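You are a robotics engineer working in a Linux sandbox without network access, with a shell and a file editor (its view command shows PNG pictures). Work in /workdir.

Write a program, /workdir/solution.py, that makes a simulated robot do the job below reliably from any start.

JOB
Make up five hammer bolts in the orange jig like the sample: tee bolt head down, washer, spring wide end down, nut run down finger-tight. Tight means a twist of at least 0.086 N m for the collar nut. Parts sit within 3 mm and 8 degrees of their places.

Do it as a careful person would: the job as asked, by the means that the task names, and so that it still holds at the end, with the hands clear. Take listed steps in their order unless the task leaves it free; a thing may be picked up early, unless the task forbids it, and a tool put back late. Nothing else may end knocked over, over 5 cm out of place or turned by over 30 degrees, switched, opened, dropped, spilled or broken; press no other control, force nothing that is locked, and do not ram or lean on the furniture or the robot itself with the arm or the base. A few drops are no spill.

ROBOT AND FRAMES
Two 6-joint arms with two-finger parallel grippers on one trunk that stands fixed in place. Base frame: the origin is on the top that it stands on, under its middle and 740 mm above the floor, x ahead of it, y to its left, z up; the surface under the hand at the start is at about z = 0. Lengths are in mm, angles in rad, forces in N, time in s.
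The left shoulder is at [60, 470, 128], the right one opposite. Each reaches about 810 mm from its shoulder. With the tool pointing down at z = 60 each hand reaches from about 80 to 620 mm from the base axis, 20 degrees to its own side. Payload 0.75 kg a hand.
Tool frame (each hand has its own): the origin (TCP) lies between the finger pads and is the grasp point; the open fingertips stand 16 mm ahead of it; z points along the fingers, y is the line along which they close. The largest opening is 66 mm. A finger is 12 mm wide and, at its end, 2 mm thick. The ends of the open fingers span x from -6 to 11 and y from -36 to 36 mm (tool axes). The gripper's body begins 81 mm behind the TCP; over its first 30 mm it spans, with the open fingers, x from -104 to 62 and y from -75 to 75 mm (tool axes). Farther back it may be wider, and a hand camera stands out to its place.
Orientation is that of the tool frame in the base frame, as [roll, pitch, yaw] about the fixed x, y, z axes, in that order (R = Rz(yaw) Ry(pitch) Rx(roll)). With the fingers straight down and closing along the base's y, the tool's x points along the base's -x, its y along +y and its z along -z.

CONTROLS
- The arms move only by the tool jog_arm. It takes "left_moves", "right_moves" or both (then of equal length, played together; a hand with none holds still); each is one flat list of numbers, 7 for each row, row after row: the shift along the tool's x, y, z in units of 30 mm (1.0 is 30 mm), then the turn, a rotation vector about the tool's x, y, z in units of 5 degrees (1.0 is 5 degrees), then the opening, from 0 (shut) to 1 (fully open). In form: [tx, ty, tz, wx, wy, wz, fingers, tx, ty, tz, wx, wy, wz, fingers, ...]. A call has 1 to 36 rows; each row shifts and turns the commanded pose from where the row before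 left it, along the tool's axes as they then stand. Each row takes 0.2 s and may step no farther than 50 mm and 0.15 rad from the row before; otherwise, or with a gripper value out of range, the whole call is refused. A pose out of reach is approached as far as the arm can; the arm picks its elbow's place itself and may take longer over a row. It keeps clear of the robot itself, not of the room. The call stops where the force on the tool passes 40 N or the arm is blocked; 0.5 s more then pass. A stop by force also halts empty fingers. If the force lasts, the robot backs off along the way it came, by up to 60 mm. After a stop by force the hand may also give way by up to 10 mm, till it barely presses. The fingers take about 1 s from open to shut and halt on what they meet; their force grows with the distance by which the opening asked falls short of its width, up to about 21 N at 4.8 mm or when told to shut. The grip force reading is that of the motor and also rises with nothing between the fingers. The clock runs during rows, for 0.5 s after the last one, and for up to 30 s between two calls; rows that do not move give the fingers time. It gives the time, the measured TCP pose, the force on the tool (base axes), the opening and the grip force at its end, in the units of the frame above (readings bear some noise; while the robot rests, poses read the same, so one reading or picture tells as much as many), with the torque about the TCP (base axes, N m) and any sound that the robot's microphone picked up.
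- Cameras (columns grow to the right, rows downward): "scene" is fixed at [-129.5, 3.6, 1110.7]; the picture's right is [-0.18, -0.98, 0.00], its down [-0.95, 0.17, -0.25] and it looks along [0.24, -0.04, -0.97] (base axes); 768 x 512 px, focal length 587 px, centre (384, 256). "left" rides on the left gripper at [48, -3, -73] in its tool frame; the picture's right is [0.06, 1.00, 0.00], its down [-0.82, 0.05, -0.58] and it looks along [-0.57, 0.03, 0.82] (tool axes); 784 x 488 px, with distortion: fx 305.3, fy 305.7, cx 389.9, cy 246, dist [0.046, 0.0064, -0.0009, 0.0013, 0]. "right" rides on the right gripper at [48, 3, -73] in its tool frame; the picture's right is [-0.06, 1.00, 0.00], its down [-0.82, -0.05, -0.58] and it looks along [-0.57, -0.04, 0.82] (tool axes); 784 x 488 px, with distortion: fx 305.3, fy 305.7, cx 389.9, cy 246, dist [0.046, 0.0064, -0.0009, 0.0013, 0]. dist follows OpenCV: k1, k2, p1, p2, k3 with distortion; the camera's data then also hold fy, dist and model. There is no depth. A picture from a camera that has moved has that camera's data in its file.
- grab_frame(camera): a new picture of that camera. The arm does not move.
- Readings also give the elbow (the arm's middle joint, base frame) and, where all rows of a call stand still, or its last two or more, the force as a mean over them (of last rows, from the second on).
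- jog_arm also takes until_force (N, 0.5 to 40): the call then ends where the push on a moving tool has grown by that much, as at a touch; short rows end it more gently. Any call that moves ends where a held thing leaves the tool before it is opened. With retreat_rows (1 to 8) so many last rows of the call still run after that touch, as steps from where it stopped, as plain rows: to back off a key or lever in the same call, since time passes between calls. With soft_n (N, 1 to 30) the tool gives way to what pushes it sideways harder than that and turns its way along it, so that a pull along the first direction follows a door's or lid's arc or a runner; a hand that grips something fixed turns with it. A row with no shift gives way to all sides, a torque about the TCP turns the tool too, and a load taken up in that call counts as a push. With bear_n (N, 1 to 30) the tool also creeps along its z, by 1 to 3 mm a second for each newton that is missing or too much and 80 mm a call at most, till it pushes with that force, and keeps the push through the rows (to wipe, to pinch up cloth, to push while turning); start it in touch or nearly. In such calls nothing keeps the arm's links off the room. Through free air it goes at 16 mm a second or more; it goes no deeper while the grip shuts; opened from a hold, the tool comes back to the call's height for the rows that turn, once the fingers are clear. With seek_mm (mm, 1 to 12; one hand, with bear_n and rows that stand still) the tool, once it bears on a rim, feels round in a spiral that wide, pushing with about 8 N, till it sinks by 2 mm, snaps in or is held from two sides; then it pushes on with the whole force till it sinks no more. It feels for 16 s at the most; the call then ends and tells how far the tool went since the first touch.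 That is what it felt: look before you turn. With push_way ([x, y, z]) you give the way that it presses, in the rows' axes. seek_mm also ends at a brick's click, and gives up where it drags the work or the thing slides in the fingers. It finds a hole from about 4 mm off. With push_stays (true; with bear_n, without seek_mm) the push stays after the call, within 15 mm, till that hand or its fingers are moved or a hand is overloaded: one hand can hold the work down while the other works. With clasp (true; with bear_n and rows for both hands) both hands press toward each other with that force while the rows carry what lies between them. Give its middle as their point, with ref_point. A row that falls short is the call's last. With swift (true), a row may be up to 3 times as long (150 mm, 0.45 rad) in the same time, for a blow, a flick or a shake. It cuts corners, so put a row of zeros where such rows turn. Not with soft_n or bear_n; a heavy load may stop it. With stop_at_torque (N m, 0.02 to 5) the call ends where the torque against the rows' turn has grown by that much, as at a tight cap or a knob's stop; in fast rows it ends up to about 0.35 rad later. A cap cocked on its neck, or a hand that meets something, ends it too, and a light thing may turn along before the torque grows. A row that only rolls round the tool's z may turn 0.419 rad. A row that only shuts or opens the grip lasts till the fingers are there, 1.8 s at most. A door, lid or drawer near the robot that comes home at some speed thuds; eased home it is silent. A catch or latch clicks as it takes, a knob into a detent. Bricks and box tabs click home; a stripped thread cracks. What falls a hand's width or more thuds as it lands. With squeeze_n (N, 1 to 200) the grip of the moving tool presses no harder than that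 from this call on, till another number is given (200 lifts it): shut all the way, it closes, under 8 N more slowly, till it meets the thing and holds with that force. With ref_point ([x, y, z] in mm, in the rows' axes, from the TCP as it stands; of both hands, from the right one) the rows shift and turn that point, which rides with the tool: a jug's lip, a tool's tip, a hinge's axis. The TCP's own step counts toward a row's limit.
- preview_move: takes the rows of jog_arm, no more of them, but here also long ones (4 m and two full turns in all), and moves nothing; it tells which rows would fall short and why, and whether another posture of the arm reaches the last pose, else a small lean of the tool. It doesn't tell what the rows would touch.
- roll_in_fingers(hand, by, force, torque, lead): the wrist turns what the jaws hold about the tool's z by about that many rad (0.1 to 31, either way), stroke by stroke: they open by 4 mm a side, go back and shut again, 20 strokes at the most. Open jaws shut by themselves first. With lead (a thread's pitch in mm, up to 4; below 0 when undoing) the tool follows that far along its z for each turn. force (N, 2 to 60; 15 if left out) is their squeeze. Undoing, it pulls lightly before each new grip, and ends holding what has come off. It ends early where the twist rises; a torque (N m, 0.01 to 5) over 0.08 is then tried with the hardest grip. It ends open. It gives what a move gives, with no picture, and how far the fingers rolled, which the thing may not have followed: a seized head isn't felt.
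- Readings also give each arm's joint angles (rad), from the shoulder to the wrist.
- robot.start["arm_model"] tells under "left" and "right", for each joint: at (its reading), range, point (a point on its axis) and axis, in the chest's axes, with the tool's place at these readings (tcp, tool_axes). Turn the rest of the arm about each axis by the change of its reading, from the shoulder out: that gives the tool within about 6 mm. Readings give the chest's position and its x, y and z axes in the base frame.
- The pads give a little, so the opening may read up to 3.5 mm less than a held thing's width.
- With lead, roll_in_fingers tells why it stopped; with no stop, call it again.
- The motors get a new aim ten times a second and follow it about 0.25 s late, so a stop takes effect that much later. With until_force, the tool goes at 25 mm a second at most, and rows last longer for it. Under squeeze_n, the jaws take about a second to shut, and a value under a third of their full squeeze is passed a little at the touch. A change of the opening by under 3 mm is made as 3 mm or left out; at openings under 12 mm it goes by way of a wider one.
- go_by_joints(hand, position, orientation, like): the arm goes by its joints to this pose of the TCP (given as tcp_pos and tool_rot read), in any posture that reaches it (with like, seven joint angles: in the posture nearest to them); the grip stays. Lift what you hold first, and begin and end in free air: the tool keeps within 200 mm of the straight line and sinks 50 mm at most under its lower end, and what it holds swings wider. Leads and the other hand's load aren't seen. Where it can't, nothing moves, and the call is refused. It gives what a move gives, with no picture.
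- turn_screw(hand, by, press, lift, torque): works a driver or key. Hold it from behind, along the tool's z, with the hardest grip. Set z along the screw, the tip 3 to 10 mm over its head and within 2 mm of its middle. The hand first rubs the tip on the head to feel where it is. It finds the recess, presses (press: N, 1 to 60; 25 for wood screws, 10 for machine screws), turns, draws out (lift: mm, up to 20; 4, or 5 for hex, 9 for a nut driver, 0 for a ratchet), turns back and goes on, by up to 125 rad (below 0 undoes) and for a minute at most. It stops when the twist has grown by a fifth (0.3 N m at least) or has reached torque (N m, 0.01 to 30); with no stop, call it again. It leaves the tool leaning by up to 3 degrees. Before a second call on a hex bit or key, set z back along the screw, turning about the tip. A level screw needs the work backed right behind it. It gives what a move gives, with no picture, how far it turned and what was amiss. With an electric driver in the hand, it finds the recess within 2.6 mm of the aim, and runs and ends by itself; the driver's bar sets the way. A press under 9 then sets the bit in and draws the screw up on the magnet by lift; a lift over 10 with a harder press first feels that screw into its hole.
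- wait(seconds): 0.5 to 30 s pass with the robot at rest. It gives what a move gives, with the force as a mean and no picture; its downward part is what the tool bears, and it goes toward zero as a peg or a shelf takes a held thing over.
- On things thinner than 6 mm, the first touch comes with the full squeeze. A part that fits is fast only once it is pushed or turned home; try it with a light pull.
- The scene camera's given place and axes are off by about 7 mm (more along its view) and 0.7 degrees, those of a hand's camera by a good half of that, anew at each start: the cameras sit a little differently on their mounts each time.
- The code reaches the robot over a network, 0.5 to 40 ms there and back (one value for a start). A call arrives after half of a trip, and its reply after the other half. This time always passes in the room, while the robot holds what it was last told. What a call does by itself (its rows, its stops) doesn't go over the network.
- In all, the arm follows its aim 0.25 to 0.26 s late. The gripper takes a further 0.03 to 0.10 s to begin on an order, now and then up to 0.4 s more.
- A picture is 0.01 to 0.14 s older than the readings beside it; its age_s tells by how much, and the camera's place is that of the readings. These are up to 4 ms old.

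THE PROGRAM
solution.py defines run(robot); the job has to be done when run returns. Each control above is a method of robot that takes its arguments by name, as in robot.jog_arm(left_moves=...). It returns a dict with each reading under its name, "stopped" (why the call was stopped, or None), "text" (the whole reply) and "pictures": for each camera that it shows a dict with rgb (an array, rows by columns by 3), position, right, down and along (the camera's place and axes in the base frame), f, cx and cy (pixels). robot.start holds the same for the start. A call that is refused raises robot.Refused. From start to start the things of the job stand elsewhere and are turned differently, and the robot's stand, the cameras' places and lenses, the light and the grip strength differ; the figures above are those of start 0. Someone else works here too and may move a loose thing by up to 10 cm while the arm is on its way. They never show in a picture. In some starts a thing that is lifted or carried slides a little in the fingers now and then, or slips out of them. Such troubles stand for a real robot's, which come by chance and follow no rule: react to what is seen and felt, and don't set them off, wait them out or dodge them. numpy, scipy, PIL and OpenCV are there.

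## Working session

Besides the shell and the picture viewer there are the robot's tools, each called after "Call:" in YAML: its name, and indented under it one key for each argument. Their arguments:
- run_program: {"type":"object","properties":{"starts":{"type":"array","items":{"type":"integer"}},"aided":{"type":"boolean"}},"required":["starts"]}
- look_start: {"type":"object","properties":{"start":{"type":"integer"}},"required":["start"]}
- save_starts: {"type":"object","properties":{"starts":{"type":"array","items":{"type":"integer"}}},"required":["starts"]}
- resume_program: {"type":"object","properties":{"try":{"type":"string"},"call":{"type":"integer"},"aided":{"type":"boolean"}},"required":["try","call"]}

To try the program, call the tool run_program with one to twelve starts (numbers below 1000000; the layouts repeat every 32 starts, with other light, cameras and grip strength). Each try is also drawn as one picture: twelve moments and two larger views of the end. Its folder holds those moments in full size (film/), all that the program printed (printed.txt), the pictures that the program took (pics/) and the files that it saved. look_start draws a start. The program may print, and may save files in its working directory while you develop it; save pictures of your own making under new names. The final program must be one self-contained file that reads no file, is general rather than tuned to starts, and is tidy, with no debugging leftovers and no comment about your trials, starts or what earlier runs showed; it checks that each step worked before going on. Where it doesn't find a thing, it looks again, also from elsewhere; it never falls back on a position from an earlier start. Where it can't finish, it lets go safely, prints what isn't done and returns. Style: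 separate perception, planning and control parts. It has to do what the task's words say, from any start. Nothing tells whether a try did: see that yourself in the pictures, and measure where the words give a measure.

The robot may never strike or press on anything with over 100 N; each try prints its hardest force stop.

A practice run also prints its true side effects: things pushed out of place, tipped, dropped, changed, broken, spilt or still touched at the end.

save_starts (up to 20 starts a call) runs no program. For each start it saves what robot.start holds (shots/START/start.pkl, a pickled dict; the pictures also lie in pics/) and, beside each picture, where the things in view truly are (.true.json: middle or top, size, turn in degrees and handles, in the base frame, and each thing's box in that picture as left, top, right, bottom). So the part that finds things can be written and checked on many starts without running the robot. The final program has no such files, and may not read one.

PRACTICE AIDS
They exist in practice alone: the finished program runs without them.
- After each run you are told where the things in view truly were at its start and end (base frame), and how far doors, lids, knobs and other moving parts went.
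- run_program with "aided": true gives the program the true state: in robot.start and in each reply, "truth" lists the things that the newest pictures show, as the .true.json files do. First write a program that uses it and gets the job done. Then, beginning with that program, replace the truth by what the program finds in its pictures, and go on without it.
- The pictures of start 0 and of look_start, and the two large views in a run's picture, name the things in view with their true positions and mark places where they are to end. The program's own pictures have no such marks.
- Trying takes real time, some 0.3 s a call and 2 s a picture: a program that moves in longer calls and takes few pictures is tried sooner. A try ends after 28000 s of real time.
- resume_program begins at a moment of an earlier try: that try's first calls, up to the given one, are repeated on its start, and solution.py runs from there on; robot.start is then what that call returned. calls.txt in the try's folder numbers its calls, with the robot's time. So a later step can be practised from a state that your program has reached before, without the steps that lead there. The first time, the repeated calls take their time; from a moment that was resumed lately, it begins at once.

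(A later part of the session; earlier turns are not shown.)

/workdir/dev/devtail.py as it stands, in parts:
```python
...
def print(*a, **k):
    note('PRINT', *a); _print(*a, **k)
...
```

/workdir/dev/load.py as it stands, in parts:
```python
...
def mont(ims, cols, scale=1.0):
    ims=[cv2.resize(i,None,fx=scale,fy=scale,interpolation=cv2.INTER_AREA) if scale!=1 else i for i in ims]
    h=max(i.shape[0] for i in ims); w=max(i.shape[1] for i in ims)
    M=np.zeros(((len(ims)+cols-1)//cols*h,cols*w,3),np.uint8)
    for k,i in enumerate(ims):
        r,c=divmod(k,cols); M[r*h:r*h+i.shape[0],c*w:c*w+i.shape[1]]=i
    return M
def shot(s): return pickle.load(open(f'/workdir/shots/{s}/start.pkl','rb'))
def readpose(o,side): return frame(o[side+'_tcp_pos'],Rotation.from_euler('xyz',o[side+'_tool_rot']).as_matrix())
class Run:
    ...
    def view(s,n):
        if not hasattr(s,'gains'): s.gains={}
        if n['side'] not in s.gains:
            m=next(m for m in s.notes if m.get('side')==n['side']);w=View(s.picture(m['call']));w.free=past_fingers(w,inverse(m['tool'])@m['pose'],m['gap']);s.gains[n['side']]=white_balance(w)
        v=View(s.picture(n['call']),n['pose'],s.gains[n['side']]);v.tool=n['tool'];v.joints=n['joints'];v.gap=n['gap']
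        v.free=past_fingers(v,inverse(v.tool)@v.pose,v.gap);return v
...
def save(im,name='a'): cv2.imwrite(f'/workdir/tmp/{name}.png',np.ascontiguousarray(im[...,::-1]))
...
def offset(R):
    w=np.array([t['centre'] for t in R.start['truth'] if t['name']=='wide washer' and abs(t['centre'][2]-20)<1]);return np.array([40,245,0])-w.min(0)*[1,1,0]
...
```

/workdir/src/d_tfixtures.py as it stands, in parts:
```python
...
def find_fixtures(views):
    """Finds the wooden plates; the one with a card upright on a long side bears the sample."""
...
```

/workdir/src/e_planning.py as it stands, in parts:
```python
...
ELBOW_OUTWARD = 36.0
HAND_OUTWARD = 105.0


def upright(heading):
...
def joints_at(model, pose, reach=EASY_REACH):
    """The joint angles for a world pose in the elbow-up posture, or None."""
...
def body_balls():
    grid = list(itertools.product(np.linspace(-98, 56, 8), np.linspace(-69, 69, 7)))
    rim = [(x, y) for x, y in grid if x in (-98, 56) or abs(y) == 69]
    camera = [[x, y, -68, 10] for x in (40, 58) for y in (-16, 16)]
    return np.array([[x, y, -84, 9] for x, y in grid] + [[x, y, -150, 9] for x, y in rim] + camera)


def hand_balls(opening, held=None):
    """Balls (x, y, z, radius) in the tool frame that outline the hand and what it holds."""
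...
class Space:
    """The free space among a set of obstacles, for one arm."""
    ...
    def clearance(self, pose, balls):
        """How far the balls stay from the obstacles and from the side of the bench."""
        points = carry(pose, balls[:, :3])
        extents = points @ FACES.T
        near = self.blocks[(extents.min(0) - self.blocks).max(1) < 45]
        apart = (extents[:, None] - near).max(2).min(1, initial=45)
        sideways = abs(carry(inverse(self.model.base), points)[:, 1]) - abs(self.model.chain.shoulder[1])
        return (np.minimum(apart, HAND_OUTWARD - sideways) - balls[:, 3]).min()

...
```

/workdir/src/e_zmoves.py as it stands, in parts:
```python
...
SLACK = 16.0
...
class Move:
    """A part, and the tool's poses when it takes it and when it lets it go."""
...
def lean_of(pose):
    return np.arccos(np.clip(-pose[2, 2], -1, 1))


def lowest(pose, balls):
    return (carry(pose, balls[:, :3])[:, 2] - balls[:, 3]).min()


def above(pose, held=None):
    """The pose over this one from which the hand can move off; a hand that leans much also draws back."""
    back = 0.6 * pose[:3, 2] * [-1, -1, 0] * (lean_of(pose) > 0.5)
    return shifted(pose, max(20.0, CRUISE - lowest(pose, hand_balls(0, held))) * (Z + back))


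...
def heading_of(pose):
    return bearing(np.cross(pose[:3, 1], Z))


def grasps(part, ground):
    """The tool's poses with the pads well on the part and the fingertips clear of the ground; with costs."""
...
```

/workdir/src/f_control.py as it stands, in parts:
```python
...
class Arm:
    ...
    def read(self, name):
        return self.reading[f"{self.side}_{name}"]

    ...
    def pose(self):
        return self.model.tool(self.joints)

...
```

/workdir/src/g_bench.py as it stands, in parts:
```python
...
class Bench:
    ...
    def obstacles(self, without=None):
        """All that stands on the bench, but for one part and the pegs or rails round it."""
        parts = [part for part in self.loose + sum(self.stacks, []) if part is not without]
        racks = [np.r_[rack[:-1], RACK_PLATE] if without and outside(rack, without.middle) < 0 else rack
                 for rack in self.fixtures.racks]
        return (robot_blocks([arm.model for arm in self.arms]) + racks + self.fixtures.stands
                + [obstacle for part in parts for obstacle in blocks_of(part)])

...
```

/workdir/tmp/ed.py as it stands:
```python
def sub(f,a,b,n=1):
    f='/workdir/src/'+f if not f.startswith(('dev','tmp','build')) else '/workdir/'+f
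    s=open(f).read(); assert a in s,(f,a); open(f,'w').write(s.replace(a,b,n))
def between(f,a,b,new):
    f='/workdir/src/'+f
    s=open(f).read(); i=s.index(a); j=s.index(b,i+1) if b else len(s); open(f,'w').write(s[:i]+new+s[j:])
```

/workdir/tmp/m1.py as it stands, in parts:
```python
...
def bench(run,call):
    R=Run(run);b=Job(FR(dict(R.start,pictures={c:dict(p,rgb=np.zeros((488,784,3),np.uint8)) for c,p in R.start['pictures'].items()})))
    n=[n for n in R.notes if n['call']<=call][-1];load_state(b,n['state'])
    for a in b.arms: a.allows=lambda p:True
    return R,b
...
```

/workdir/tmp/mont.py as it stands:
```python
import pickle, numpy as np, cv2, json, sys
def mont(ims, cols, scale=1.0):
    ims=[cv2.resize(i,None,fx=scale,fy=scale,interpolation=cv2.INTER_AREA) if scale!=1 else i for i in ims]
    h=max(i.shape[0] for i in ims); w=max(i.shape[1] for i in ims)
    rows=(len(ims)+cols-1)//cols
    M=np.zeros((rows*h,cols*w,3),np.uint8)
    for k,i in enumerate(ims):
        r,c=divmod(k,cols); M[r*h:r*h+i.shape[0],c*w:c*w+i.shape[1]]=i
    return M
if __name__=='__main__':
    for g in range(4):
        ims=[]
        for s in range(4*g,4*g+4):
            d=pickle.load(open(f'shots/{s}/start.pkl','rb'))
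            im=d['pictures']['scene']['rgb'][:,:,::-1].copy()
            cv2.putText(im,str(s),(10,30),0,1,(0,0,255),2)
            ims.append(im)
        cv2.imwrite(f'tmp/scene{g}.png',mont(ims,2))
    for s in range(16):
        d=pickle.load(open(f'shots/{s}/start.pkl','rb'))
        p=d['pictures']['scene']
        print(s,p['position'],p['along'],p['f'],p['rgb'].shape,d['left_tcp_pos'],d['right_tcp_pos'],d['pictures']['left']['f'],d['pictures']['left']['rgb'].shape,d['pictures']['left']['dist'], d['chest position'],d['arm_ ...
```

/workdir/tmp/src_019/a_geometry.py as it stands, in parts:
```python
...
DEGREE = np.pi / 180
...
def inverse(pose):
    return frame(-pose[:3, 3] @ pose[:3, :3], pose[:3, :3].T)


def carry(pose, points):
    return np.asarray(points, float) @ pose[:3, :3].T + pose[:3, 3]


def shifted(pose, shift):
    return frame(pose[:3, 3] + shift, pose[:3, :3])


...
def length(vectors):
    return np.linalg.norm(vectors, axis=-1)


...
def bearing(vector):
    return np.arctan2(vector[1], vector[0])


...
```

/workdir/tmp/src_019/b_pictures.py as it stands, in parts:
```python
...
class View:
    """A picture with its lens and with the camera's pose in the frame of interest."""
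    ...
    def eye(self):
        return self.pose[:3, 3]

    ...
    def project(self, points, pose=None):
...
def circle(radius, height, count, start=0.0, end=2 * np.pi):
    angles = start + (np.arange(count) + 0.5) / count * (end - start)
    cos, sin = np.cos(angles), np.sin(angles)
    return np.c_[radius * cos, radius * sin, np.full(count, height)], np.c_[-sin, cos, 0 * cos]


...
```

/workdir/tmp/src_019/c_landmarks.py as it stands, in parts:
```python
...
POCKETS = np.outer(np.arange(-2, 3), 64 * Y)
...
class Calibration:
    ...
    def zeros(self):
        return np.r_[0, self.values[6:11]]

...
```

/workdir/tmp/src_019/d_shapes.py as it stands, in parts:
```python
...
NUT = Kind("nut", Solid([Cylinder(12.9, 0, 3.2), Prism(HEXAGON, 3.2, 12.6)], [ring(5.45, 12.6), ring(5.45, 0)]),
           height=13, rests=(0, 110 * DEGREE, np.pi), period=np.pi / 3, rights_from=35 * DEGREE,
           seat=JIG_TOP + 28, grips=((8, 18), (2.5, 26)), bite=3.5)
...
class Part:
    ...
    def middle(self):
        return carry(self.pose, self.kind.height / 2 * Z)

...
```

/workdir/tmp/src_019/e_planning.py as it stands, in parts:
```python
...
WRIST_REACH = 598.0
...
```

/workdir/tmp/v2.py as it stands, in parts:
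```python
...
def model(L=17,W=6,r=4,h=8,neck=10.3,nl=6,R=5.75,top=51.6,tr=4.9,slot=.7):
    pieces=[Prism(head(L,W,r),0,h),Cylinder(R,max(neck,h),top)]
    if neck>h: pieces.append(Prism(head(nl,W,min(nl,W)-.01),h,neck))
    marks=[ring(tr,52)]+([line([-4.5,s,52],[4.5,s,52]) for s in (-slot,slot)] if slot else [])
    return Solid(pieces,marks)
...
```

```bash
cd /workdir && cat src/i_job.py; cat dev/devtail.py; cat dev/load.py; cat tmp/base.py tmp/x22.py tmp/m1.py tmp/m4.py
```

```text
# =============================================================================
# The job
# =============================================================================

PATIENCE = 12
MOST_STEPS = 120


class Job(Hands):
    """Decides which part goes where next, and gets over setbacks."""

    def wanting(self, kind):
        """The pockets in which a part of this kind comes next."""
        return [index for index, stack in enumerate(self.stacks) if len(stack) == KINDS.index(kind)]

    def untightened(self):
        return [index for index, stack in enumerate(self.stacks) if len(stack) == len(KINDS) and index not in self.tight]

    def progress(self):
        return sum(len(stack) for stack in self.stacks) + len(self.tight)

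    def candidates(self, kind):
        parts = sorted((part for part in self.loose if part.kind is kind), key=merit, reverse=True)
        return parts[:len(self.wanting(kind))]

    def plan(self, arm, part, releases):
        ground = max([0.0] + [top for top in (RACK_PLATE, JIG_TOP) if part.floor > top - 3])
        return plan_move(Space(arm.model, self.obstacles(part)), part, ground, releases, arm.allows)

    def direct(self, parts):
        """An arm, a move and a pocket that bring one of the parts straight to its seat, or None."""
        for part in parts:
            for arm in self.nearest_arms(part.middle) if part.upright else []:
                for index in sorted(self.wanting(part.kind), key=lambda i: length(POCKETS[i] - arm.model.shoulder)):
                    move = self.plan(arm, part, lambda held: onto_pocket(held, POCKETS[index]))
                    if move:
                        return arm, move, index
        return None

    def spots(self, part):
        obstacles = self.obstacles(part) + [self.fixtures.jig]
        return free_spots([arm.model for arm in self.arms], obstacles, part.middle)

    def relay(self, parts):
        """An arm and a move that stand one of the parts where it can be taken better, or None."""
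        for part in parts:
            for spot in self.spots(part):
                if part.upright and length((spot - part.middle)[:2]) < 30:
                    continue
                for arm in self.nearest_arms(part.middle):
                    move = self.plan(arm, part, lambda held: onto_table(held, spot))
                    if move:
                        return arm, move
        return None

    def advance(self, kind):
        """Brings one part of this kind to its seat, or nearer to it."""
        parts = self.candidates(kind)
        parts = [part for part in parts if part.score > CLEAR] or parts
        if kind is NUT and self.untightened():
            index = self.untightened()[0]
            arm = self.nearest_arms(POCKETS[index])[0]
            self.return_to_nut(arm, index)
            self.run_down(arm, index)
        elif plan := self.direct(parts):
            arm, move, index = plan
            note("DIRECT", kind.name, arm.side, move.part.middle, index, lean_of(move.grasp) / DEGREE)
            if self.take(arm, move):
                if kind is NUT:
                    self.start_nut(arm, move.release, index)
                    self.run_down(arm, index)
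                else:
                    self.put_on(arm, move.release, index)
        elif plan := self.relay(parts):
            arm, move = plan
            note("RELAY", kind.name, arm.side, move.part.middle, move.release[:3, 3], lean_of(move.grasp) / DEGREE)
            if self.take(arm, move):
                self.stand_aside(arm, move.release)
        else:
            for arm in self.arms:
                arm.failed_at.clear()
            raise Lost(f"no {kind.name} is in sight and in reach")

    def free_hand(self):
        """Lifts the hand out, and stands on the table what it still holds."""
        arm = self.active
        if not arm.held and arm.opening == 0:
            arm.set_opening(min(FULL_OPENING, arm.gap + SLACK))
        self.rise(arm)
        if arm.held:
            space = Space(arm.model, self.obstacles())
            options = [(cost + strain(arm.model, release), release)
                       for spot in self.spots(arm.held.at(arm.pose @ arm.held.pose))
                       for cost, release in onto_table(arm.held, spot)]
            options.sort(key=lambda option: option[0])
            release = next((pose for _, pose in options if approachable(space, pose, arm.gap + SLACK, 5, arm.held)), None)
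            if release is None:
                raise Setback(f"there is no room to set the {arm.held.kind.name} down")
            self.stand_aside(arm, release)

    def take_stock(self):
        """Looks again at whatever a setback has put in doubt."""
        for index in sorted(self.unsure):
            self.inspect(index)
        if self.stale:
            self.survey()

    def recover(self, setback):
        """Tells of a setback, and frees the hand; gives up if that keeps failing."""
        for _ in range(4):
            print(f"Setback: {setback}.")
            self.stale |= isinstance(setback, Lost)
            try:
                return self.free_hand()
            except Setback as another:
                setback = another
        raise setback

    def work(self):
        self.calibrate()
        fruitless, best = dict.fromkeys(KINDS, 0), 0
        for _ in range(MOST_STEPS):
            try:
                self.take_stock()
                kinds = [kind for kind in KINDS if fruitless[kind] < PATIENCE
                         and (self.wanting(kind) or kind is NUT and self.untightened())]
                if not kinds:
                    return
                fruitless[kinds[0]] += 1
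                self.advance(kinds[0])
                if self.progress() > best:
                    best, fruitless[kinds[0]] = self.progress(), 0
            except Setback as setback:
                self.recover(setback)

    def report(self):
        for index, stack in enumerate(self.stacks):
            if len(stack) < len(KINDS):
                print(f"Not done: pocket {index + 1} lacks its {', '.join(kind.name for kind in KINDS[len(stack):])}.")
            elif index not in self.tight:
                print(f"Not done: the nut in pocket {index + 1} is not tight.")
        if len(self.tight) == len(POCKETS):
            print("All five hammer bolts are made up.")


def run(robot):
    job = Job(robot)
    try:
        job.work()
        job.park(job.active)
    except Setback as setback:
        print(f"Giving up: {setback}.")
    job.report()


import pickle as _pickle, time as _time, copy as _copy, os as _os
exec(open('/workdir/dev/state.py').read())
_init = Bench.__init__
def _logged_init(self, robot):
    _init(self, robot); robot.bench = self
Bench.__init__ = _logged_init
class Logged:
    def __init__(s, robot):
        s._r = robot; s.start = robot.start; s.truth = None; s.Refused = robot.Refused; s.log = []; s.notes = []; s.lines = []; s.tag = None
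    def __getattr__(s, name):
        def call(**k):
            o = getattr(s._r, name)(**k)
            lean = dict(o); lean['pictures'] = {c: {a: b for a, b in p.items() if a != 'rgb'} for c, p in (o.get('pictures') or {}).items()}
            s.log.append((name, k, lean))
            if 'truth' in o: s.truth = o['truth']
            extra = [l for l in o['text'].split('\n') if 'sound' in l or 'hear' in l]
            if extra or o.get('stopped') and 'stop_at_torque' not in k: note('!!', o.get('stopped'), *extra)
            return o
        return call
    def save(s):
        _pickle.dump((s.start, s.log, s.notes), open('log.pkl', 'wb')); open('notes.txt', 'w').write('\n'.join(s.lines) + '\n')
def note(*a):
    f = lambda x: f'{x:.2f}' if isinstance(x, (float, np.floating)) else str(np.round(x, 1).tolist()).replace(',', '') if isinstance(x, np.ndarray) else str(x)
    _robot.lines.append(f'{len(_robot.log)} ' + ' '.join(f(x) for x in a if x is not None))
_print = print
def print(*a, **k):
    note('PRINT', *a); _print(*a, **k)
_look = Arm.look
def _logged_look(self, tag=None):
    v = _look(self)
    self.robot.notes.append(dict(call=len(self.robot.log), side=self.side, pose=v.pose, tool=v.tool, joints=v.joints, gap=self.gap, tag=tag or self.robot.tag, state=_copy.deepcopy(dump_state(self.robot.bench)), truth=self.robot.truth))
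    return v
Arm.look = _logged_look
_run = run
def run(robot):
    global _robot
    _robot = r = Logged(robot); t = _time.process_time(); w = _time.time()
    try: _run(r)
    except Exception:
        import traceback; print('CRASH', traceback.format_exc()[-700:])
    finally:
        print('calls', len(r.log), 'cpu', round(_time.process_time() - t), 'wall', round(_time.time() - w)); r.save()
import glob,pickle,sys,os
def source(): return ''.join(open(f).read() for f in sorted(glob.glob('/workdir/src/*.py')))
exec(compile(source(),'ALL','exec'))
np.set_printoptions(precision=2,suppress=True,linewidth=200)
def mont(ims, cols, scale=1.0):
    ims=[cv2.resize(i,None,fx=scale,fy=scale,interpolation=cv2.INTER_AREA) if scale!=1 else i for i in ims]
    h=max(i.shape[0] for i in ims); w=max(i.shape[1] for i in ims)
    M=np.zeros(((len(ims)+cols-1)//cols*h,cols*w,3),np.uint8)
    for k,i in enumerate(ims):
        r,c=divmod(k,cols); M[r*h:r*h+i.shape[0],c*w:c*w+i.shape[1]]=i
    return M
def shot(s): return pickle.load(open(f'/workdir/shots/{s}/start.pkl','rb'))
def readpose(o,side): return frame(o[side+'_tcp_pos'],Rotation.from_euler('xyz',o[side+'_tool_rot']).as_matrix())
class Run:
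    def __init__(s,name):
        s.dir=sorted(glob.glob(f'/workdir/runs/{name}*'),key=len)[0]
        s.start,s.log,s.notes=pickle.load(open(s.dir+'/log.pkl','rb'))
    def picture(s,call,cam=None):
        o=s.log[call-1][2]['pictures'];cam=cam or list(o)[0]
        k=sum(1 for e in s.log[:call] if cam in e[2]['pictures'])
        f=sorted(glob.glob(f'{s.dir}/pics/*_{cam}.png'),key=lambda f:int(f.split('/')[-1].split('_')[0]))[k]
        return dict(o[cam],rgb=cv2.imread(f)[...,::-1].copy())
    def view(s,n):
        if not hasattr(s,'gains'): s.gains={}
        if n['side'] not in s.gains:
            m=next(m for m in s.notes if m.get('side')==n['side']);w=View(s.picture(m['call']));w.free=past_fingers(w,inverse(m['tool'])@m['pose'],m['gap']);s.gains[n['side']]=white_balance(w)
        v=View(s.picture(n['call']),n['pose'],s.gains[n['side']]);v.tool=n['tool'];v.joints=n['joints'];v.gap=n['gap']
        v.free=past_fingers(v,inverse(v.tool)@v.pose,v.gap);return v
def dots(im,px,col,k=1,off=(0,0)):
    for p in (np.reshape(px,(-1,2))-off+.5)*k-.5: cv2.circle(im,(int(p[0]*16),int(p[1]*16)),12,col,-1,cv2.LINE_AA,4)
def save(im,name='a'): cv2.imwrite(f'/workdir/tmp/{name}.png',np.ascontiguousarray(im[...,::-1]))
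KN={k.name:k for k in KINDS}
exec(open('/workdir/dev/state.py').read())
def note(*a): pass
def asPart(p): return p and Part(KN[p[0]],p[1],p[2],mk_imprint(p[3]) if len(p)>3 else None)
def armstate(n): return n['state']['arms'][n['side']=='right']
def offset(R):
    w=np.array([t['centre'] for t in R.start['truth'] if t['name']=='wide washer' and abs(t['centre'][2]-20)<1]);return np.array([40,245,0])-w.min(0)*[1,1,0]
def truth_of(R,n,kind,p):
    T=[t for t in n['truth'] or [] if kind.name in t['name']]
    if T:
        t=min(T,key=lambda t:length(t['centre']+offset(R)-p));c=t['centre']+offset(R)
        if length(c-p)<25: return c,t['yaw'],t['tilt']
def overlay(v,parts,half=90,k=2,cols=((255,0,0),(0,0,255),(255,255,0))):
    c=np.clip(v.project(parts[0].middle).astype(int)-half,0,v.size-2*half)
    im=cv2.resize(v.rgb[c[1]:c[1]+2*half,c[0]:c[0]+2*half],None,fx=k,fy=k,interpolation=cv2.INTER_CUBIC)
    for p,col in zip(parts,cols): dots(im,v.project(carry(p.pose,p.kind.shape.edges(carry(inverse(p.pose),v.eye))[0])),col,k,c)
    return im
np.set_printoptions(precision=1, suppress=True, linewidth=200)
def resumed(robot, name, call):
    import pickle, glob
    start, log, notes = pickle.load(open(glob.glob(f'/workdir/runs/{name}')[0] + '/log.pkl', 'rb'))
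    now = robot.start; robot.start = start
    b = Job(robot); n = [n for n in notes if n['call'] == call][0]; load_state(b, n['state'])
    last = [o for nm, k, o in log[:call] if 'clock' in o][-1]
    for a in b.arms: a.reading = last
    return b, n
def lag(arm): return difference(arm.command, arm.read_pose)[3:] @ arm.read_pose[:3, 2]
# dev: pictures of the stack after each placement
_put_on, _run_down, _survey = Hands.put_on, Hands.run_down, Bench.survey
def _stack_picture(self, index):
    arm = self.nearest_arms(POCKETS[index])[0]
    if arm is self.active:
        self.robot.tag = f"stack{index}"
        self.view_of(arm, POCKETS[index] + 45 * Z, 180, upright(-0.2 * arm.outward), 47 * DEGREE)
        self.robot.tag = None
def put_on(self, arm, release, index):
    _put_on(self, arm, release, index); _stack_picture(self, index)
def run_down(self, arm, index):
    _run_down(self, arm, index); _stack_picture(self, index)
def survey(self):
    _survey(self)
    if self.surveys == 1: _stack_picture(self, 1); _stack_picture(self, 3)
Hands.put_on, Hands.run_down, Bench.survey = put_on, run_down, survey
_recover = Job.recover
def recover(self, setback):
    self.setbacks = getattr(self, "setbacks", 0) + 1
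    if self.setbacks > 9: raise Setback("dev: too many setbacks")
    return _recover(self, setback)
Job.recover = recover
exec(open('/workdir/dev/load.py').read())
class FR:
    def __init__(s,start): s.start=start
def bench(run,call):
    R=Run(run);b=Job(FR(dict(R.start,pictures={c:dict(p,rgb=np.zeros((488,784,3),np.uint8)) for c,p in R.start['pictures'].items()})))
    n=[n for n in R.notes if n['call']<=call][-1];load_state(b,n['state'])
    for a in b.arms: a.allows=lambda p:True
    return R,b
if __name__=='__main__':
    R,b=bench('019_start8',875);off=offset(R)
    print([np.round(s[[0,4,8,12,16]]) for s in b.fixtures.stands])
    spot=np.array([-160,20,0.])
    for y in range(-200,21,30):
        row=''
        for x in range(545,660,18):
            for yaw in (0,20,40):
                p=Part(NUT,frame(np.array([x,y,0])+off,turn(yaw*DEGREE*Z)),.7);b.loose=[p]
                m=b.plan(b.arms[1],p,lambda h:onto_table(h,spot))
                row+=str(int(lean_of(m.grasp)/DEGREE/10)) if m else '.'
            row+=' '
        print(y,row)
exec(open('/workdir/tmp/m1.py').read().split("if __name__")[0])
def survey_views(R):
    c=int([l for l in open(R.dir+'/notes.txt') if 'SURVEY' in l][0].split()[0])
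    N=[n for n in R.notes if n['call']<=c];k=max(i for i,n in enumerate(N) if len(n['state']['arms'][1]['model']['sightings'])<len(N[-1]['state']['arms'][1]['model']['sightings']))
    return [R.view(n) for n in N[k+1:]]
if __name__=='__main__':
  for r in ('019_start1','019_start3','019_start22','019_start10','019_start2','019_start25','018_start6','018_start7','019_start8'):
    R=Run(r);V=survey_views(R);F=find_fixtures(V);print(r,len(V),[np.round(s[[0,4,8,12]]) for s in F.stands],len(F.racks))
  R,b=bench('019_start8',875);off=offset(R);b.fixtures=F
  spot=np.array([-160,20,0.])
  for y in range(-140,-40,30):
    row=''
    for x in range(545,660,24):
        for yaw in (0,20,40):
            p=Part(NUT,frame(np.array([x,y,0])+off,turn(yaw*DEGREE*Z)),.7);b.loose=[p]
            m=b.plan(b.arms[1],p,lambda h:onto_table(h,spot))
            row+=str(int(lean_of(m.grasp)/DEGREE/10)) if m else '.'
        row+=' '
    print(y,row)
```

```bash
cd /workdir && ls runs/019_start8 runs/019_start8/film | head -40; ls shots/8 shots/8/pics; cat dev/state.py; cat tmp/ed.py; cat tmp/mt.py
```

```text
runs/019_start8:
calls.txt
film
film.png
log.pkl
notes.txt
pics
printed.txt
solution.py

runs/019_start8/film:
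00_0s.png
01_45s.png
02_98s.png
03_169s.png
04_308s.png
05_483s.png
06_815s.png
07_1012s.png
08_1248s.png
09_1538s.png
10_1894s.png
11_2345s.png
shots/8:
pics
start.pkl

shots/8/pics:
000_left.json
000_left.png
000_left.true.json
000_right.json
000_right.png
000_right.true.json
000_scene.json
000_scene.png
000_scene.true.json
def dump_state(b):
    P = lambda p: (p.kind.name, p.pose, p.score, p.imprint and p.imprint.__dict__)
    return dict(arms=[dict(model={k: v for k, v in a.model.__dict__.items() if k != 'chain'}, trim=a.trim, command=a.command, gains=a.gains, opening=a.opening, held=a.held and P(a.held)) for a in b.arms],
                fixtures=b.fixtures and (b.fixtures.racks, b.fixtures.stands), loose=[P(p) for p in b.loose], stacks=[[P(p) for p in s] for s in b.stacks],
                active=b.active and b.active.side, more=dict(tight=b.tight, unsure=b.unsure, stale=b.stale, surveys=b.surveys))
def load_state(b, d):
    K = {k.name: k for k in KINDS}; P = lambda p: Part(K[p[0]], p[1], p[2], mk_imprint(p[3]) if len(p) > 3 else None)
    b.__dict__.update(d.get('more', dict(stale=False)))
    for a, s in zip(b.arms, d['arms']):
        a.model.__dict__.update(s['model']); a.trim, a.command, a.gains, a.opening = s.get('trim', np.zeros(6)), s['command'], s['gains'], s['opening']
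        a.fingers = a.opening; a.held = s.get('held') and P(s['held']); a.grip_gap = a.held.width - 2 if a.held else 66
        if a.side == d['active']: b.active = a
    b.fixtures = d['fixtures'] and Fixtures(*d['fixtures']); b.loose = [P(p) for p in d['loose']]; b.stacks = [[P(p) for p in s] for s in d['stacks']]
def mk_imprint(d):
    if not d: return None
    i = Imprint.__new__(Imprint); i.__dict__.update(d); return i
def sub(f,a,b,n=1):
    f='/workdir/src/'+f if not f.startswith(('dev','tmp','build')) else '/workdir/'+f
    s=open(f).read(); assert a in s,(f,a); open(f,'w').write(s.replace(a,b,n))
def between(f,a,b,new):
    f='/workdir/src/'+f
    s=open(f).read(); i=s.index(a); j=s.index(b,i+1) if b else len(s); open(f,'w').write(s[:i]+new+s[j:])
import sys,cv2,os; sys.path.insert(0,'/workdir/tmp')
from mont import mont
# usage: mt.py out cols scale files...
out,cols,sc=sys.argv[1],int(sys.argv[2]),float(sys.argv[3])
ims=[]
for f in sys.argv[4:]:
    im=cv2.imread(f); cv2.putText(im,os.path.basename(f)[:-4],(5,25),0,0.8,(0,0,255),2); ims.append(im)
cv2.imwrite(out,mont(ims,cols,sc))
```

View /workdir/start0/pics/000_scene.png

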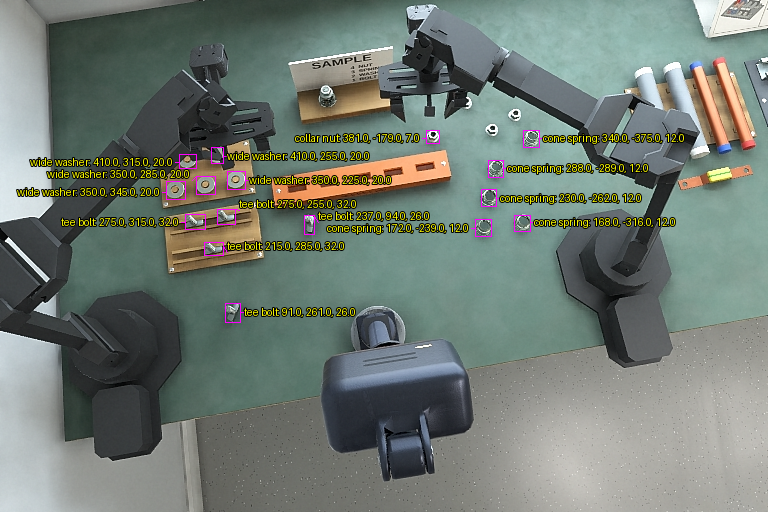

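```bash
cd /workdir && cat > tmp/m5.py <<'EOF'
exec(open('/workdir/tmp/m4.py').read().split("if __name__")[0].replace("exec(open('/workdir/tmp/m1.py').read().split(\"if __name__\")[0])",""),globals()) if False else None
exec(open('/workdir/tmp/m1.py').read().split("if __name__")[0])
def survey_views(R):
    c=int([l for l in open(R.dir+'/notes.txt') if 'SURVEY' in l][0].split()[0])
    N=[n for n in R.notes if n['call']<=c];k=max(i for i,n in enumerate(N) if len(n['state']['arms'][1]['model']['sightings'])<len(N[-1]['state']['arms'][1]['model']['sightings']))
    return [R.view(n) for n in N[k+1:]]
if __name__=='__main__':
  R,b=bench('019_start8',875);off=offset(R);b.fixtures=find_fixtures(survey_views(R))
  print(off,[ (p.kind.name,p.middle.round(),np.degrees(bearing(p.pose[:3,0])).round()) for p in b.loose])
  print([np.round(s[[0,4,8,12,16]]) for s in b.fixtures.stands], b.arms[1].model.shoulder)
  p=[p for p in b.loose if p.kind is NUT][0];arm=b.arms[1];sp=Space(arm.model,b.obstacles(p))
  for c,g in grasps(p,0):
    j=joints_at(arm.model,g); jj=joints_at(arm.model,g,WRIST_REACH)
    if jj is None: continue
    balls=hand_balls(p.width+SLACK);top=above(g,Move(p,g,g).held)
    cl=[sp.clearance(shifted(g,s*(top-g)[:3,3]),balls) for s in np.linspace(0,1,4)]
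    w=length(carry(inverse(arm.model.base)@g,-200*Z)-arm.chain.shoulder);wt=length(carry(inverse(arm.model.base)@top,-200*Z)-arm.chain.shoulder)
    if min(cl)>-15: print(c,round(heading_of(g)/DEGREE),round(lean_of(g)/DEGREE),j is not None,joints_at(arm.model,top) is not None,round(w),round(wt),np.round(cl),round(lowest(g,balls[12:])))
EOF
python3 tmp/m5.py; python3 - <<'EOF'
import cv2
im=cv2.imread('/workdir/shots/8/pics/000_scene.png');cv2.imwrite('/workdir/tmp/a.png',im)
EOF
```

```text
[-310.   20.    0.] [('nut', array([283., -93.,   7.]), np.float64(10.0)), ('bolt', array([  11., -123.,   26.]), np.float64(91.0)), ('spring', array([-342.,  -29.,   14.]), np.float64(-111.0)), ('nut', array([-342.,  129.,    6.]), np.float64(-2.0)), ('bolt', array([264.,  35.,  26.]), np.float64(144.0)), ('nut', array([ -3., 184.,  10.]), np.float64(179.0)), ('nut', array([-18., 391.,  11.]), np.float64(-1.0)), ('nut', array([ -48., -114.,   10.]), np.float64(-83.0)), ('nut', array([ -41., -159.,   11.]), np.float64(-67.0)), ('nut', array([238., -63.,   6.]), np.float64(45.0))]
[array([ 208.,  104., -144.,   96.,   73.]), array([ 214.,  108., -202.,  100.,  121.])] [-251.85 -447.3   128.4 ]
0 10 16 False False 594 610 [-13. -11.  -9.  17.] 9
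0 10 25 True True 565 580 [-15. -15. -13.   4.] 7
0 70 25 True False 576 590 [-10.  -4.   1.  15.] 7
0 70 35 True True 550 544 [-13.   1.   8.  20.] 5
0 70 45 True True 528 516 [-12.  11.  21.  31.] 4
0 -170 16 False False 594 610 [-8. -8.  8. 20.] 10
0 -110 25 True False 576 590 [-12.  -3.  -0.  13.] 9
0 -110 35 True True 550 544 [-14.  -0.   3.  17.] 7
0 -110 45 True True 528 516 [-13.   7.  16.  27.] -2
8 25 16 False False 589 606 [-13. -12.  -0.  15.] 9
8 25 25 True True 557 573 [-14. -13.  -7.   7.] 7
8 55 16 False False 593 609 [-11.  -9.  -9.   8.] 9
8 55 25 True True 563 578 [-15.  -5.  -5.   6.] 7
8 55 35 True True 532 522 [-13.  -5.  -2.  11.] 5
8 55 45 True True 505 487 [-14.  -8.   2.  11.] 4
8 85 25 False False 593 608 [-9.  5.  5. 19.] 7
8 85 35 True True 575 575 [-9. 14. 27. 34.] 5
8 85 45 True True 560 556 [ 1. 18. 35. 35.] 4
8 85 55 True True 549 540 [13. 26. 35. 35.] -2
8 -155 16 False False 589 606 [-12. -12.   8.  20.] 10
8 -125 16 False False 593 609 [-12.  -6.  -4.  12.] 10
8 -125 25 True True 563 578 [-14.  -9.  -9.   8.] 9
8 -125 35 True True 532 522 [-13. -10.  -2.   8.] 7
8 -125 45 True True 505 487 [-13.  -8.  -0.  14.] -2
8 -95 25 False False 593 608 [-9.  4.  5. 20.] 9
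8 -95 35 True True 575 575 [-10.  13.  21.  29.] 7
8 -95 45 True True 560 555 [ 6. 17. 35. 35.] -2
8 -95 55 True True 549 540 [20. 34. 35. 35.] -26
```

```bash
cd /workdir && cat > tmp/m6.py <<'EOF'
exec(open('/workdir/tmp/m5.py').read().split("if __name__=='__main__':\n  R,b")[0])
R,b=bench('019_start8',875)
print([(p.kind.name,p.middle.round(),round(p.score,2)) for p in b.loose])
V=survey_views(R)
v=min(V,key=lambda v:length(v.eye[:2]-[283,-93]))
save(mont([cv2.imread('/workdir/shots/8/pics/000_scene.png')[...,::-1],v.rgb],2))
EOF
python3 tmp/m6.py; grep -n "SURVEY\|PRINT" runs/019_start8/notes.txt
```

```text
[('nut', array([283., -93.,   7.]), np.float64(0.65)), ('bolt', array([  11., -123.,   26.]), np.float64(0.36)), ('spring', array([-342.,  -29.,   14.]), np.float64(0.3)), ('nut', array([-342.,  129.,    6.]), np.float64(0.25)), ('bolt', array([264.,  35.,  26.]), np.float64(0.25)), ('nut', array([ -3., 184.,  10.]), np.float64(0.23)), ('nut', array([-18., 391.,  11.]), np.float64(0.22)), ('nut', array([ -48., -114.,   10.]), np.float64(0.21)), ('nut', array([ -41., -159.,   11.]), np.float64(0.21)), ('nut', array([238., -63.,   6.]), np.float64(0.2))]
1:78 SURVEY w0.80 w0.77 w0.77 w0.76 w0.76 n0.69 n0.68 n0.64 b0.62 b0.61 s0.60 b0.59 s0.59 b0.58 b0.58 s0.57 n0.51 s0.50 s0.47 n0.41 n0.35/107 b0.27 b0.25 n0.29/111 n0.28/111 s0.25/99 b0.23/90 n0.23/106 n0.23/110 n0.22/112 n0.21/106 n0.21/111 n0.20/109
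83:316 PRINT Setback: the washer has gone from between the fingers.
84:343 SURVEY w0.78 n0.68 n0.65 s0.60 n0.59 n0.59 s0.58 n0.54 s0.54 s0.52 s0.49 b0.36 s0.30/99 n0.25 b0.25 n0.23/107 n0.22/111 n0.21/112 n0.21/112 n0.20/180
246:876 PRINT Setback: no nut is in sight and in reach.
247:904 SURVEY n0.69 n0.36 n0.31 s0.35/99 n0.31/107 n0.25 b0.23 b0.27/90 n0.25/111 n0.23/110 n0.23/116
248:904 PRINT Setback: no nut is in sight and in reach.
249:932 SURVEY n0.40 b0.30 n0.35/107 b0.28 b0.28 w0.26 n0.28/106 n0.28/111 n0.23/106 n0.23/107 n0.23/111 n0.23/112 b0.23/90 n0.22/109 n0.22/113 n0.21/113
250:932 PRINT Setback: no nut is in sight and in reach.
251:959 SURVEY n0.69 n0.28 n0.21/111 b0.20/88
252:959 PRINT Setback: no nut is in sight and in reach.
253:988 SURVEY n0.53/179 w0.41 b0.32 n0.34/107 w0.26 b0.25 b0.25 n0.23/111 n0.23/107 n0.21/111
254:988 PRINT Setback: no nut is in sight and in reach.
255:1015 SURVEY n0.62 w0.37 n0.28 b0.27 n0.32/110 w0.26 s0.31/99 s0.26/99 n0.26/111 n0.23/111 n0.23/111 n0.21/110
256:1015 PRINT Setback: no nut is in sight and in reach.
257:1044 SURVEY n0.68 n0.32 s0.37/99 n0.26 n0.30/107 b0.24 n0.26/112 b0.20 n0.23/115 n0.22/110
258:1044 PRINT Setback: no nut is in sight and in reach.
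259:1071 SURVEY n0.40 n0.35/107 n0.33/179 w0.26 b0.25 b0.24 n0.26/111 n0.21 n0.23/110 n0.23/106 n0.21/110 n0.20/113
260:1071 PRINT Setback: no nut is in sight and in reach.
261:1098 SURVEY n0.69 n0.28 n0.26/107 n0.22/111
262:1098 PRINT Giving up: dev: too many setbacks.
263:1098 PRINT Not done: pocket 4 lacks its nut.
264:1098 PRINT calls 1098 cpu 578 wall 1712
```

View /workdir/tmp/a.png

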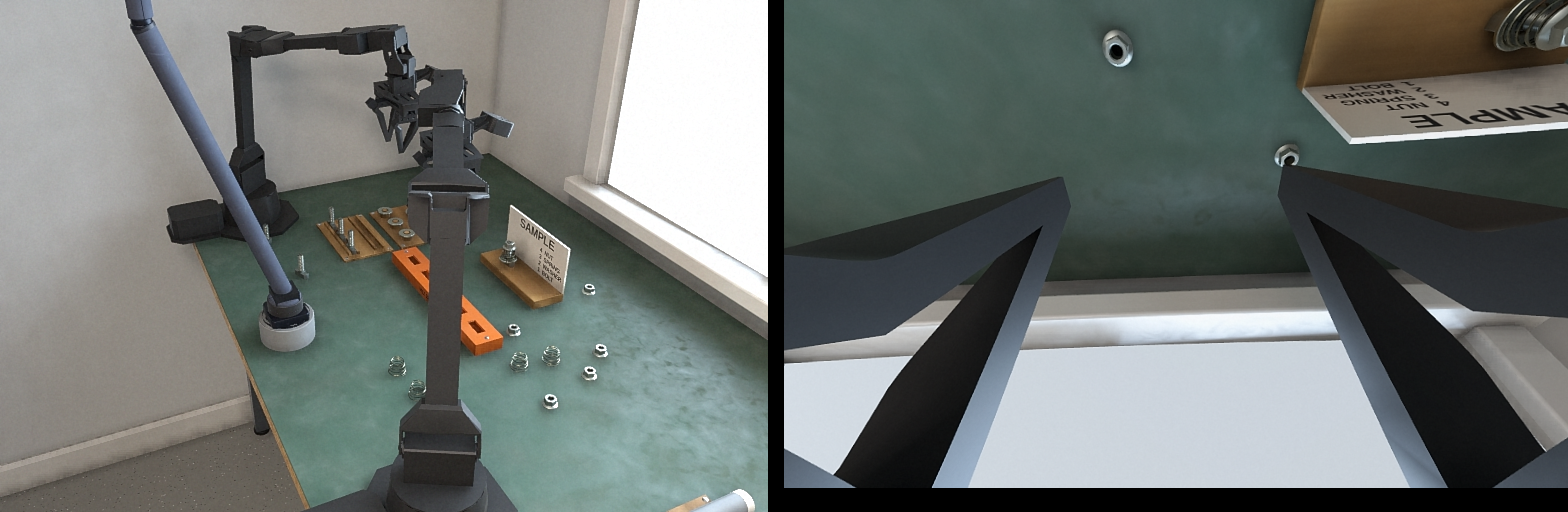

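```bash
cd /workdir && cat > tmp/m7.py <<'EOF'
exec(open('/workdir/dev/load.py').read())
ims=[]
for s,side in ((0,'left'),(0,'right'),(8,'left'),(3,'right'),(5,'left'),(12,'right'),(17,'right'),(21,'left')):
    S=shot(s);v=View(S['pictures']['scene']);T=readpose(S,side)
    c=v.project(carry(T,[-20,0,-95]));h=int(150*v.focal[0]/length(carry(T,[0,0,-95])-v.eye));k=380/(2*h)
    M=np.array([[k,0,-k*(c[0]-h)],[0,k,-k*(c[1]-h)]]);im=cv2.warpAffine(v.rgb,M,(380,380),flags=cv2.INTER_CUBIC)
    im=np.uint8(255*(im/255.)**0.6)
    for z,col in ((-81,(255,0,0)),(-111,(255,255,0))):
        P=v.project(carry(T,[[-104,-75,z],[62,-75,z],[62,75,z],[-104,75,z]]))@M[:,:2].T+M[:,2]
        cv2.polylines(im,[np.int32(P)],True,col,1,cv2.LINE_AA)
    P=v.project(carry(T,[[0,0,0],[48,0,-73]]))@M[:,:2].T+M[:,2]
    for p in P: cv2.circle(im,np.int32(p),3,(0,0,255),-1)
    ims.append(im)
save(mont(ims,4))
EOF
python3 tmp/m7.py
```

```text
(no output)
```

View /workdir/tmp/a.png

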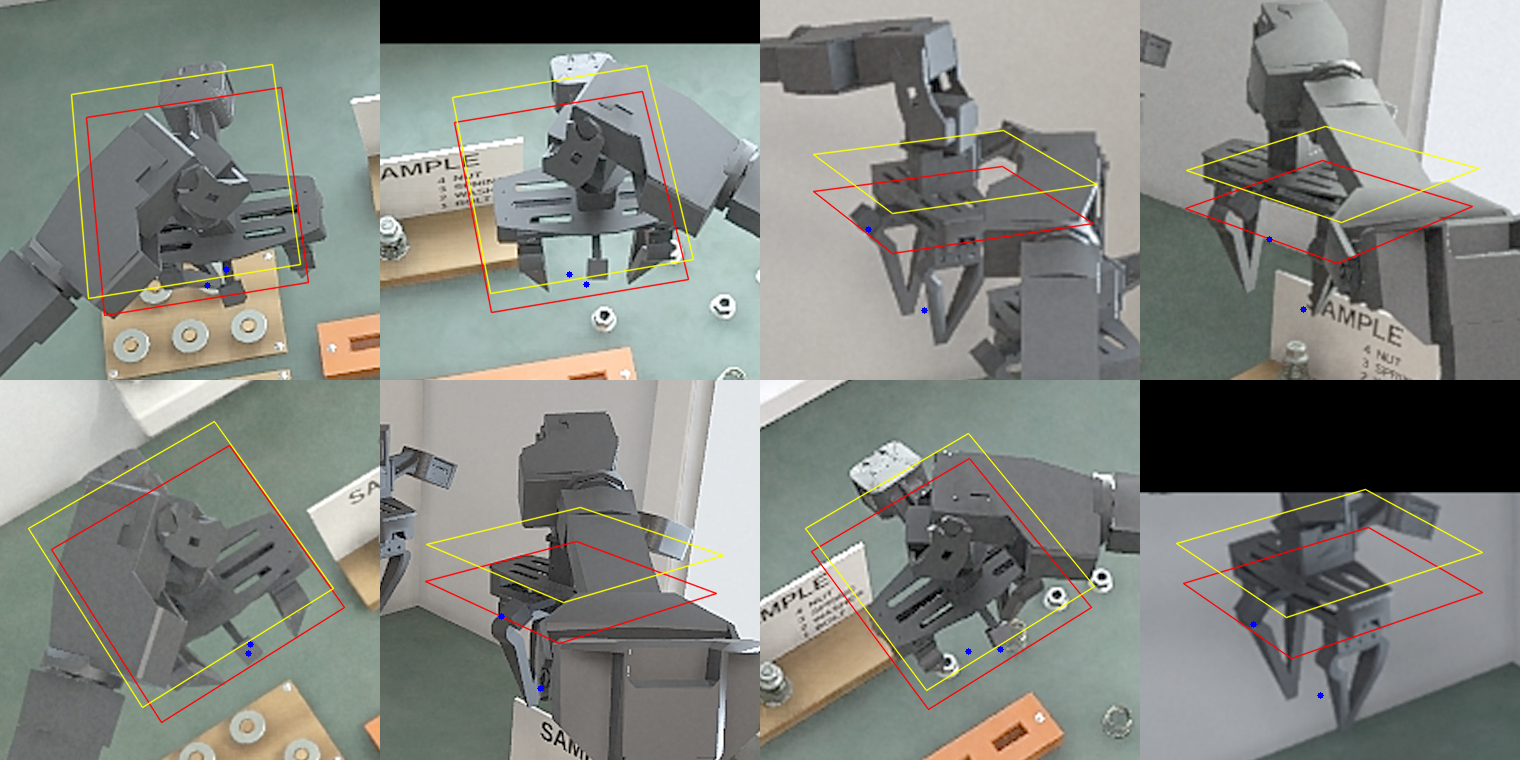

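```bash
cd /workdir && cat > tmp/e4.py <<'EOF'
exec(open('/workdir/tmp/ed.py').read())
between('e_planning.py','def body_balls():','def hand_balls','''def body_balls():
    rail = itertools.product((-27, 0, 27), np.linspace(-69, 69, 7), (-87, -102), [9])
    bracket = itertools.product((-96, -74, -52), (-20, 0, 20), (-96, -135), [12])
    camera = itertools.product((38, 56), (-7, 7), [-70], [11])
    wrist = itertools.product([0], [0], (-135, -170, -205), [42])
    return np.array([*rail, *bracket, *camera, *wrist])


''')
EOF
python3 tmp/e4.py; python3 tmp/m5.py | tail -n +3; python3 tmp/m4.py | tail -4
```

```text
0 10 16 False False 594 610 [-13. -12.  -8.   3.] 9
0 70 25 True False 576 590 [-11.   0.   1.   3.] 7
0 70 35 True True 550 544 [-7.  1.  3.  3.] 5
0 70 45 True True 528 516 [2. 3. 3. 3.] 4
0 -170 16 False False 594 610 [-13.  -9.   3.   3.] 10
0 -110 25 True False 576 590 [-11.  -0.  -0.   3.] 9
0 -110 35 True True 550 544 [-7. -0.  3.  3.] 7
0 -110 45 True True 528 516 [-0.  3.  3.  3.] 5
8 25 16 False False 589 606 [-12.  -8.   1.   3.] 9
8 25 35 True True 524 512 [-14. -10.  -7.  -8.] 5
8 55 16 False False 593 609 [-12.  -9.  -9.   3.] 9
8 55 25 True True 563 578 [-9. -6. -5.  3.] 7
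8 55 35 True True 532 522 [-13.  -5.  -2.   3.] 5
8 55 45 True True 505 487 [-5. -8.  2.  3.] 4
8 85 25 False False 593 608 [-4.  3.  3.  3.] 7
8 85 35 True True 575 575 [3. 3. 3. 3.] 5
8 85 45 True True 560 556 [3. 3. 3. 3.] 4
8 85 55 True True 549 540 [3. 3. 3. 3.] 0
8 -155 16 False False 589 606 [-12.  -8.   3.   3.] 10
8 -155 35 True True 524 512 [-14. -10.  -9.  -4.] 7
8 -125 16 False False 593 609 [-12.  -4.  -4.   3.] 10
8 -125 25 True True 563 578 [-9. -9. -9.  3.] 9
8 -125 35 True True 532 522 [-13. -10.  -2.   3.] 7
8 -125 45 True True 505 487 [-10.  -8.  -1.   3.] 5
8 -95 25 False False 593 608 [-4.  3.  3.  3.] 9
8 -95 35 True True 575 575 [3. 3. 3. 3.] 7
8 -95 45 True True 560 555 [3. 3. 3. 3.] 5
8 -95 55 True True 549 540 [3. 3. 3. 3.] -20
-140 212 222 233 233 333 
-110 ... .34 433 334 343 
-80 ... ... ... 44. 44. 
-50 ... ... ... ... ... 
```

```bash
cd /workdir && cat > tmp/e4.py <<'EOF'
exec(open('/workdir/tmp/ed.py').read())
sub('e_planning.py',".max(1) < 45]",".max(1) < FAR]")
sub('e_planning.py',"initial=45)","initial=FAR)")
sub('e_planning.py',"HAND_OUTWARD = 105.0\n","HAND_OUTWARD = 105.0\nFAR = 60.0\n")
EOF
python3 tmp/e4.py; python3 tmp/m5.py | tail -n +3 | awk '$4=="True"'; python3 tmp/m4.py | tail -4; python3 - <<'EOF'
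import json,glob
# all loose nut/spring/bolt positions across layouts
import numpy as np
for s in range(32):
    T={}
    for f in glob.glob(f'/workdir/shots/{s}/pics/*.true.json'):
        d=json.load(open(f))
        d=d if isinstance(d,list) else d.get('things',d)
        for t in d:
            T[(t['name'],tuple(np.round(t.get('centre',t.get('top')))))]=t
    far=[(k[0].split()[-1],[int(x) for x in k[1]]) for k in T if k[1][0]>500 and any(w in k[0] for w in('nut','spring','bolt'))]
    print(s,len(T),far)
EOF
```

```text
0 70 25 True False 576 590 [-11.   0.   1.  15.] 7
0 70 35 True True 550 544 [-7.  1.  8. 18.] 5
0 70 45 True True 528 516 [ 2. 11. 18. 18.] 4
0 -110 25 True False 576 590 [-11.  -0.  -0.  13.] 9
0 -110 35 True True 550 544 [-7. -0.  3. 17.] 7
0 -110 45 True True 528 516 [-0.  6. 16. 18.] 5
8 25 35 True True 524 512 [-14. -10.  -7.  -8.] 5
8 55 25 True True 563 578 [-9. -6. -5.  6.] 7
8 55 35 True True 532 522 [-13.  -5.  -2.  11.] 5
8 55 45 True True 505 487 [-5. -8.  2. 11.] 4
8 85 35 True True 575 575 [11. 18. 18. 18.] 5
8 85 45 True True 560 556 [18. 18. 18. 18.] 4
8 85 55 True True 549 540 [18. 18. 18. 18.] 0
8 -155 35 True True 524 512 [-14. -10.  -9.  -4.] 7
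8 -125 25 True True 563 578 [-9. -9. -9.  8.] 9
8 -125 35 True True 532 522 [-13. -10.  -2.   8.] 7
8 -125 45 True True 505 487 [-10.  -8.  -1.  13.] 5
8 -95 35 True True 575 575 [ 7. 13. 18. 18.] 7
8 -95 45 True True 560 555 [15. 18. 18. 18.] 5
8 -95 55 True True 549 540 [18. 18. 18. 18.] -20
-140 323 222 233 333 333 
-110 ... .34 443 344 343 
-80 ... ... ... 44. 44. 
-50 ... ... ... ... ... 
0 16 []
1 16 []
2 16 []
3 16 []
4 16 []
5 16 []
6 16 []
7 16 []
8 16 []
9 16 []
10 16 []
11 16 []
12 16 []
13 16 []
14 16 []
15 16 []
16 16 []
17 16 []
18 16 []
19 16 []
20 16 [('nut', [587, -152, 7])]
21 16 []
22 16 []
23 16 []
24 16 []
25 16 []
26 16 []
27 16 []
28 16 []
29 16 []
30 16 []
31 16 []
```

```bash
cd /workdir && cat > tmp/s1.py <<'EOF'
exec(open('/workdir/dev/load.py').read())
def stack_samples(runs):
    for r in runs:
        R=Run(r)
        for n in R.notes:
            if (n['tag'] or '').startswith('stack') and n['tag']!='stack':
                i=int(n['tag'][5:]);yield r,R,n,i,len(n['state']['stacks'][i])
RUNS=['019_start%d'%s for s in (1,3,8,22,10,2,25)]
if __name__=='__main__':
    ims=[];import collections;C=collections.Counter();by=collections.defaultdict(list)
    for r,R,n,i,c in stack_samples(RUNS):
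        C[c]+=1
        if len(by[c])<7 and sum(1 for x in by[c] if x[0]==r)<1:
            v=R.view(n);p=v.project(POCKETS[i]+42*Z).astype(int)
            by[c].append((r,cv2.resize(v.rgb[max(0,p[1]-60):p[1]+60,p[0]-55:p[0]+55],(220,240),interpolation=cv2.INTER_CUBIC)))
    print(C)
    blank=np.zeros((240,220,3),np.uint8)
    save(mont(sum([[x[1] for x in by[c]]+[blank]*(7-len(by[c])) for c in range(5)],[]),7))
EOF
python3 tmp/s1.py
```

```text
Counter({4: 28, 1: 26, 3: 23, 2: 22, 0: 8})
```

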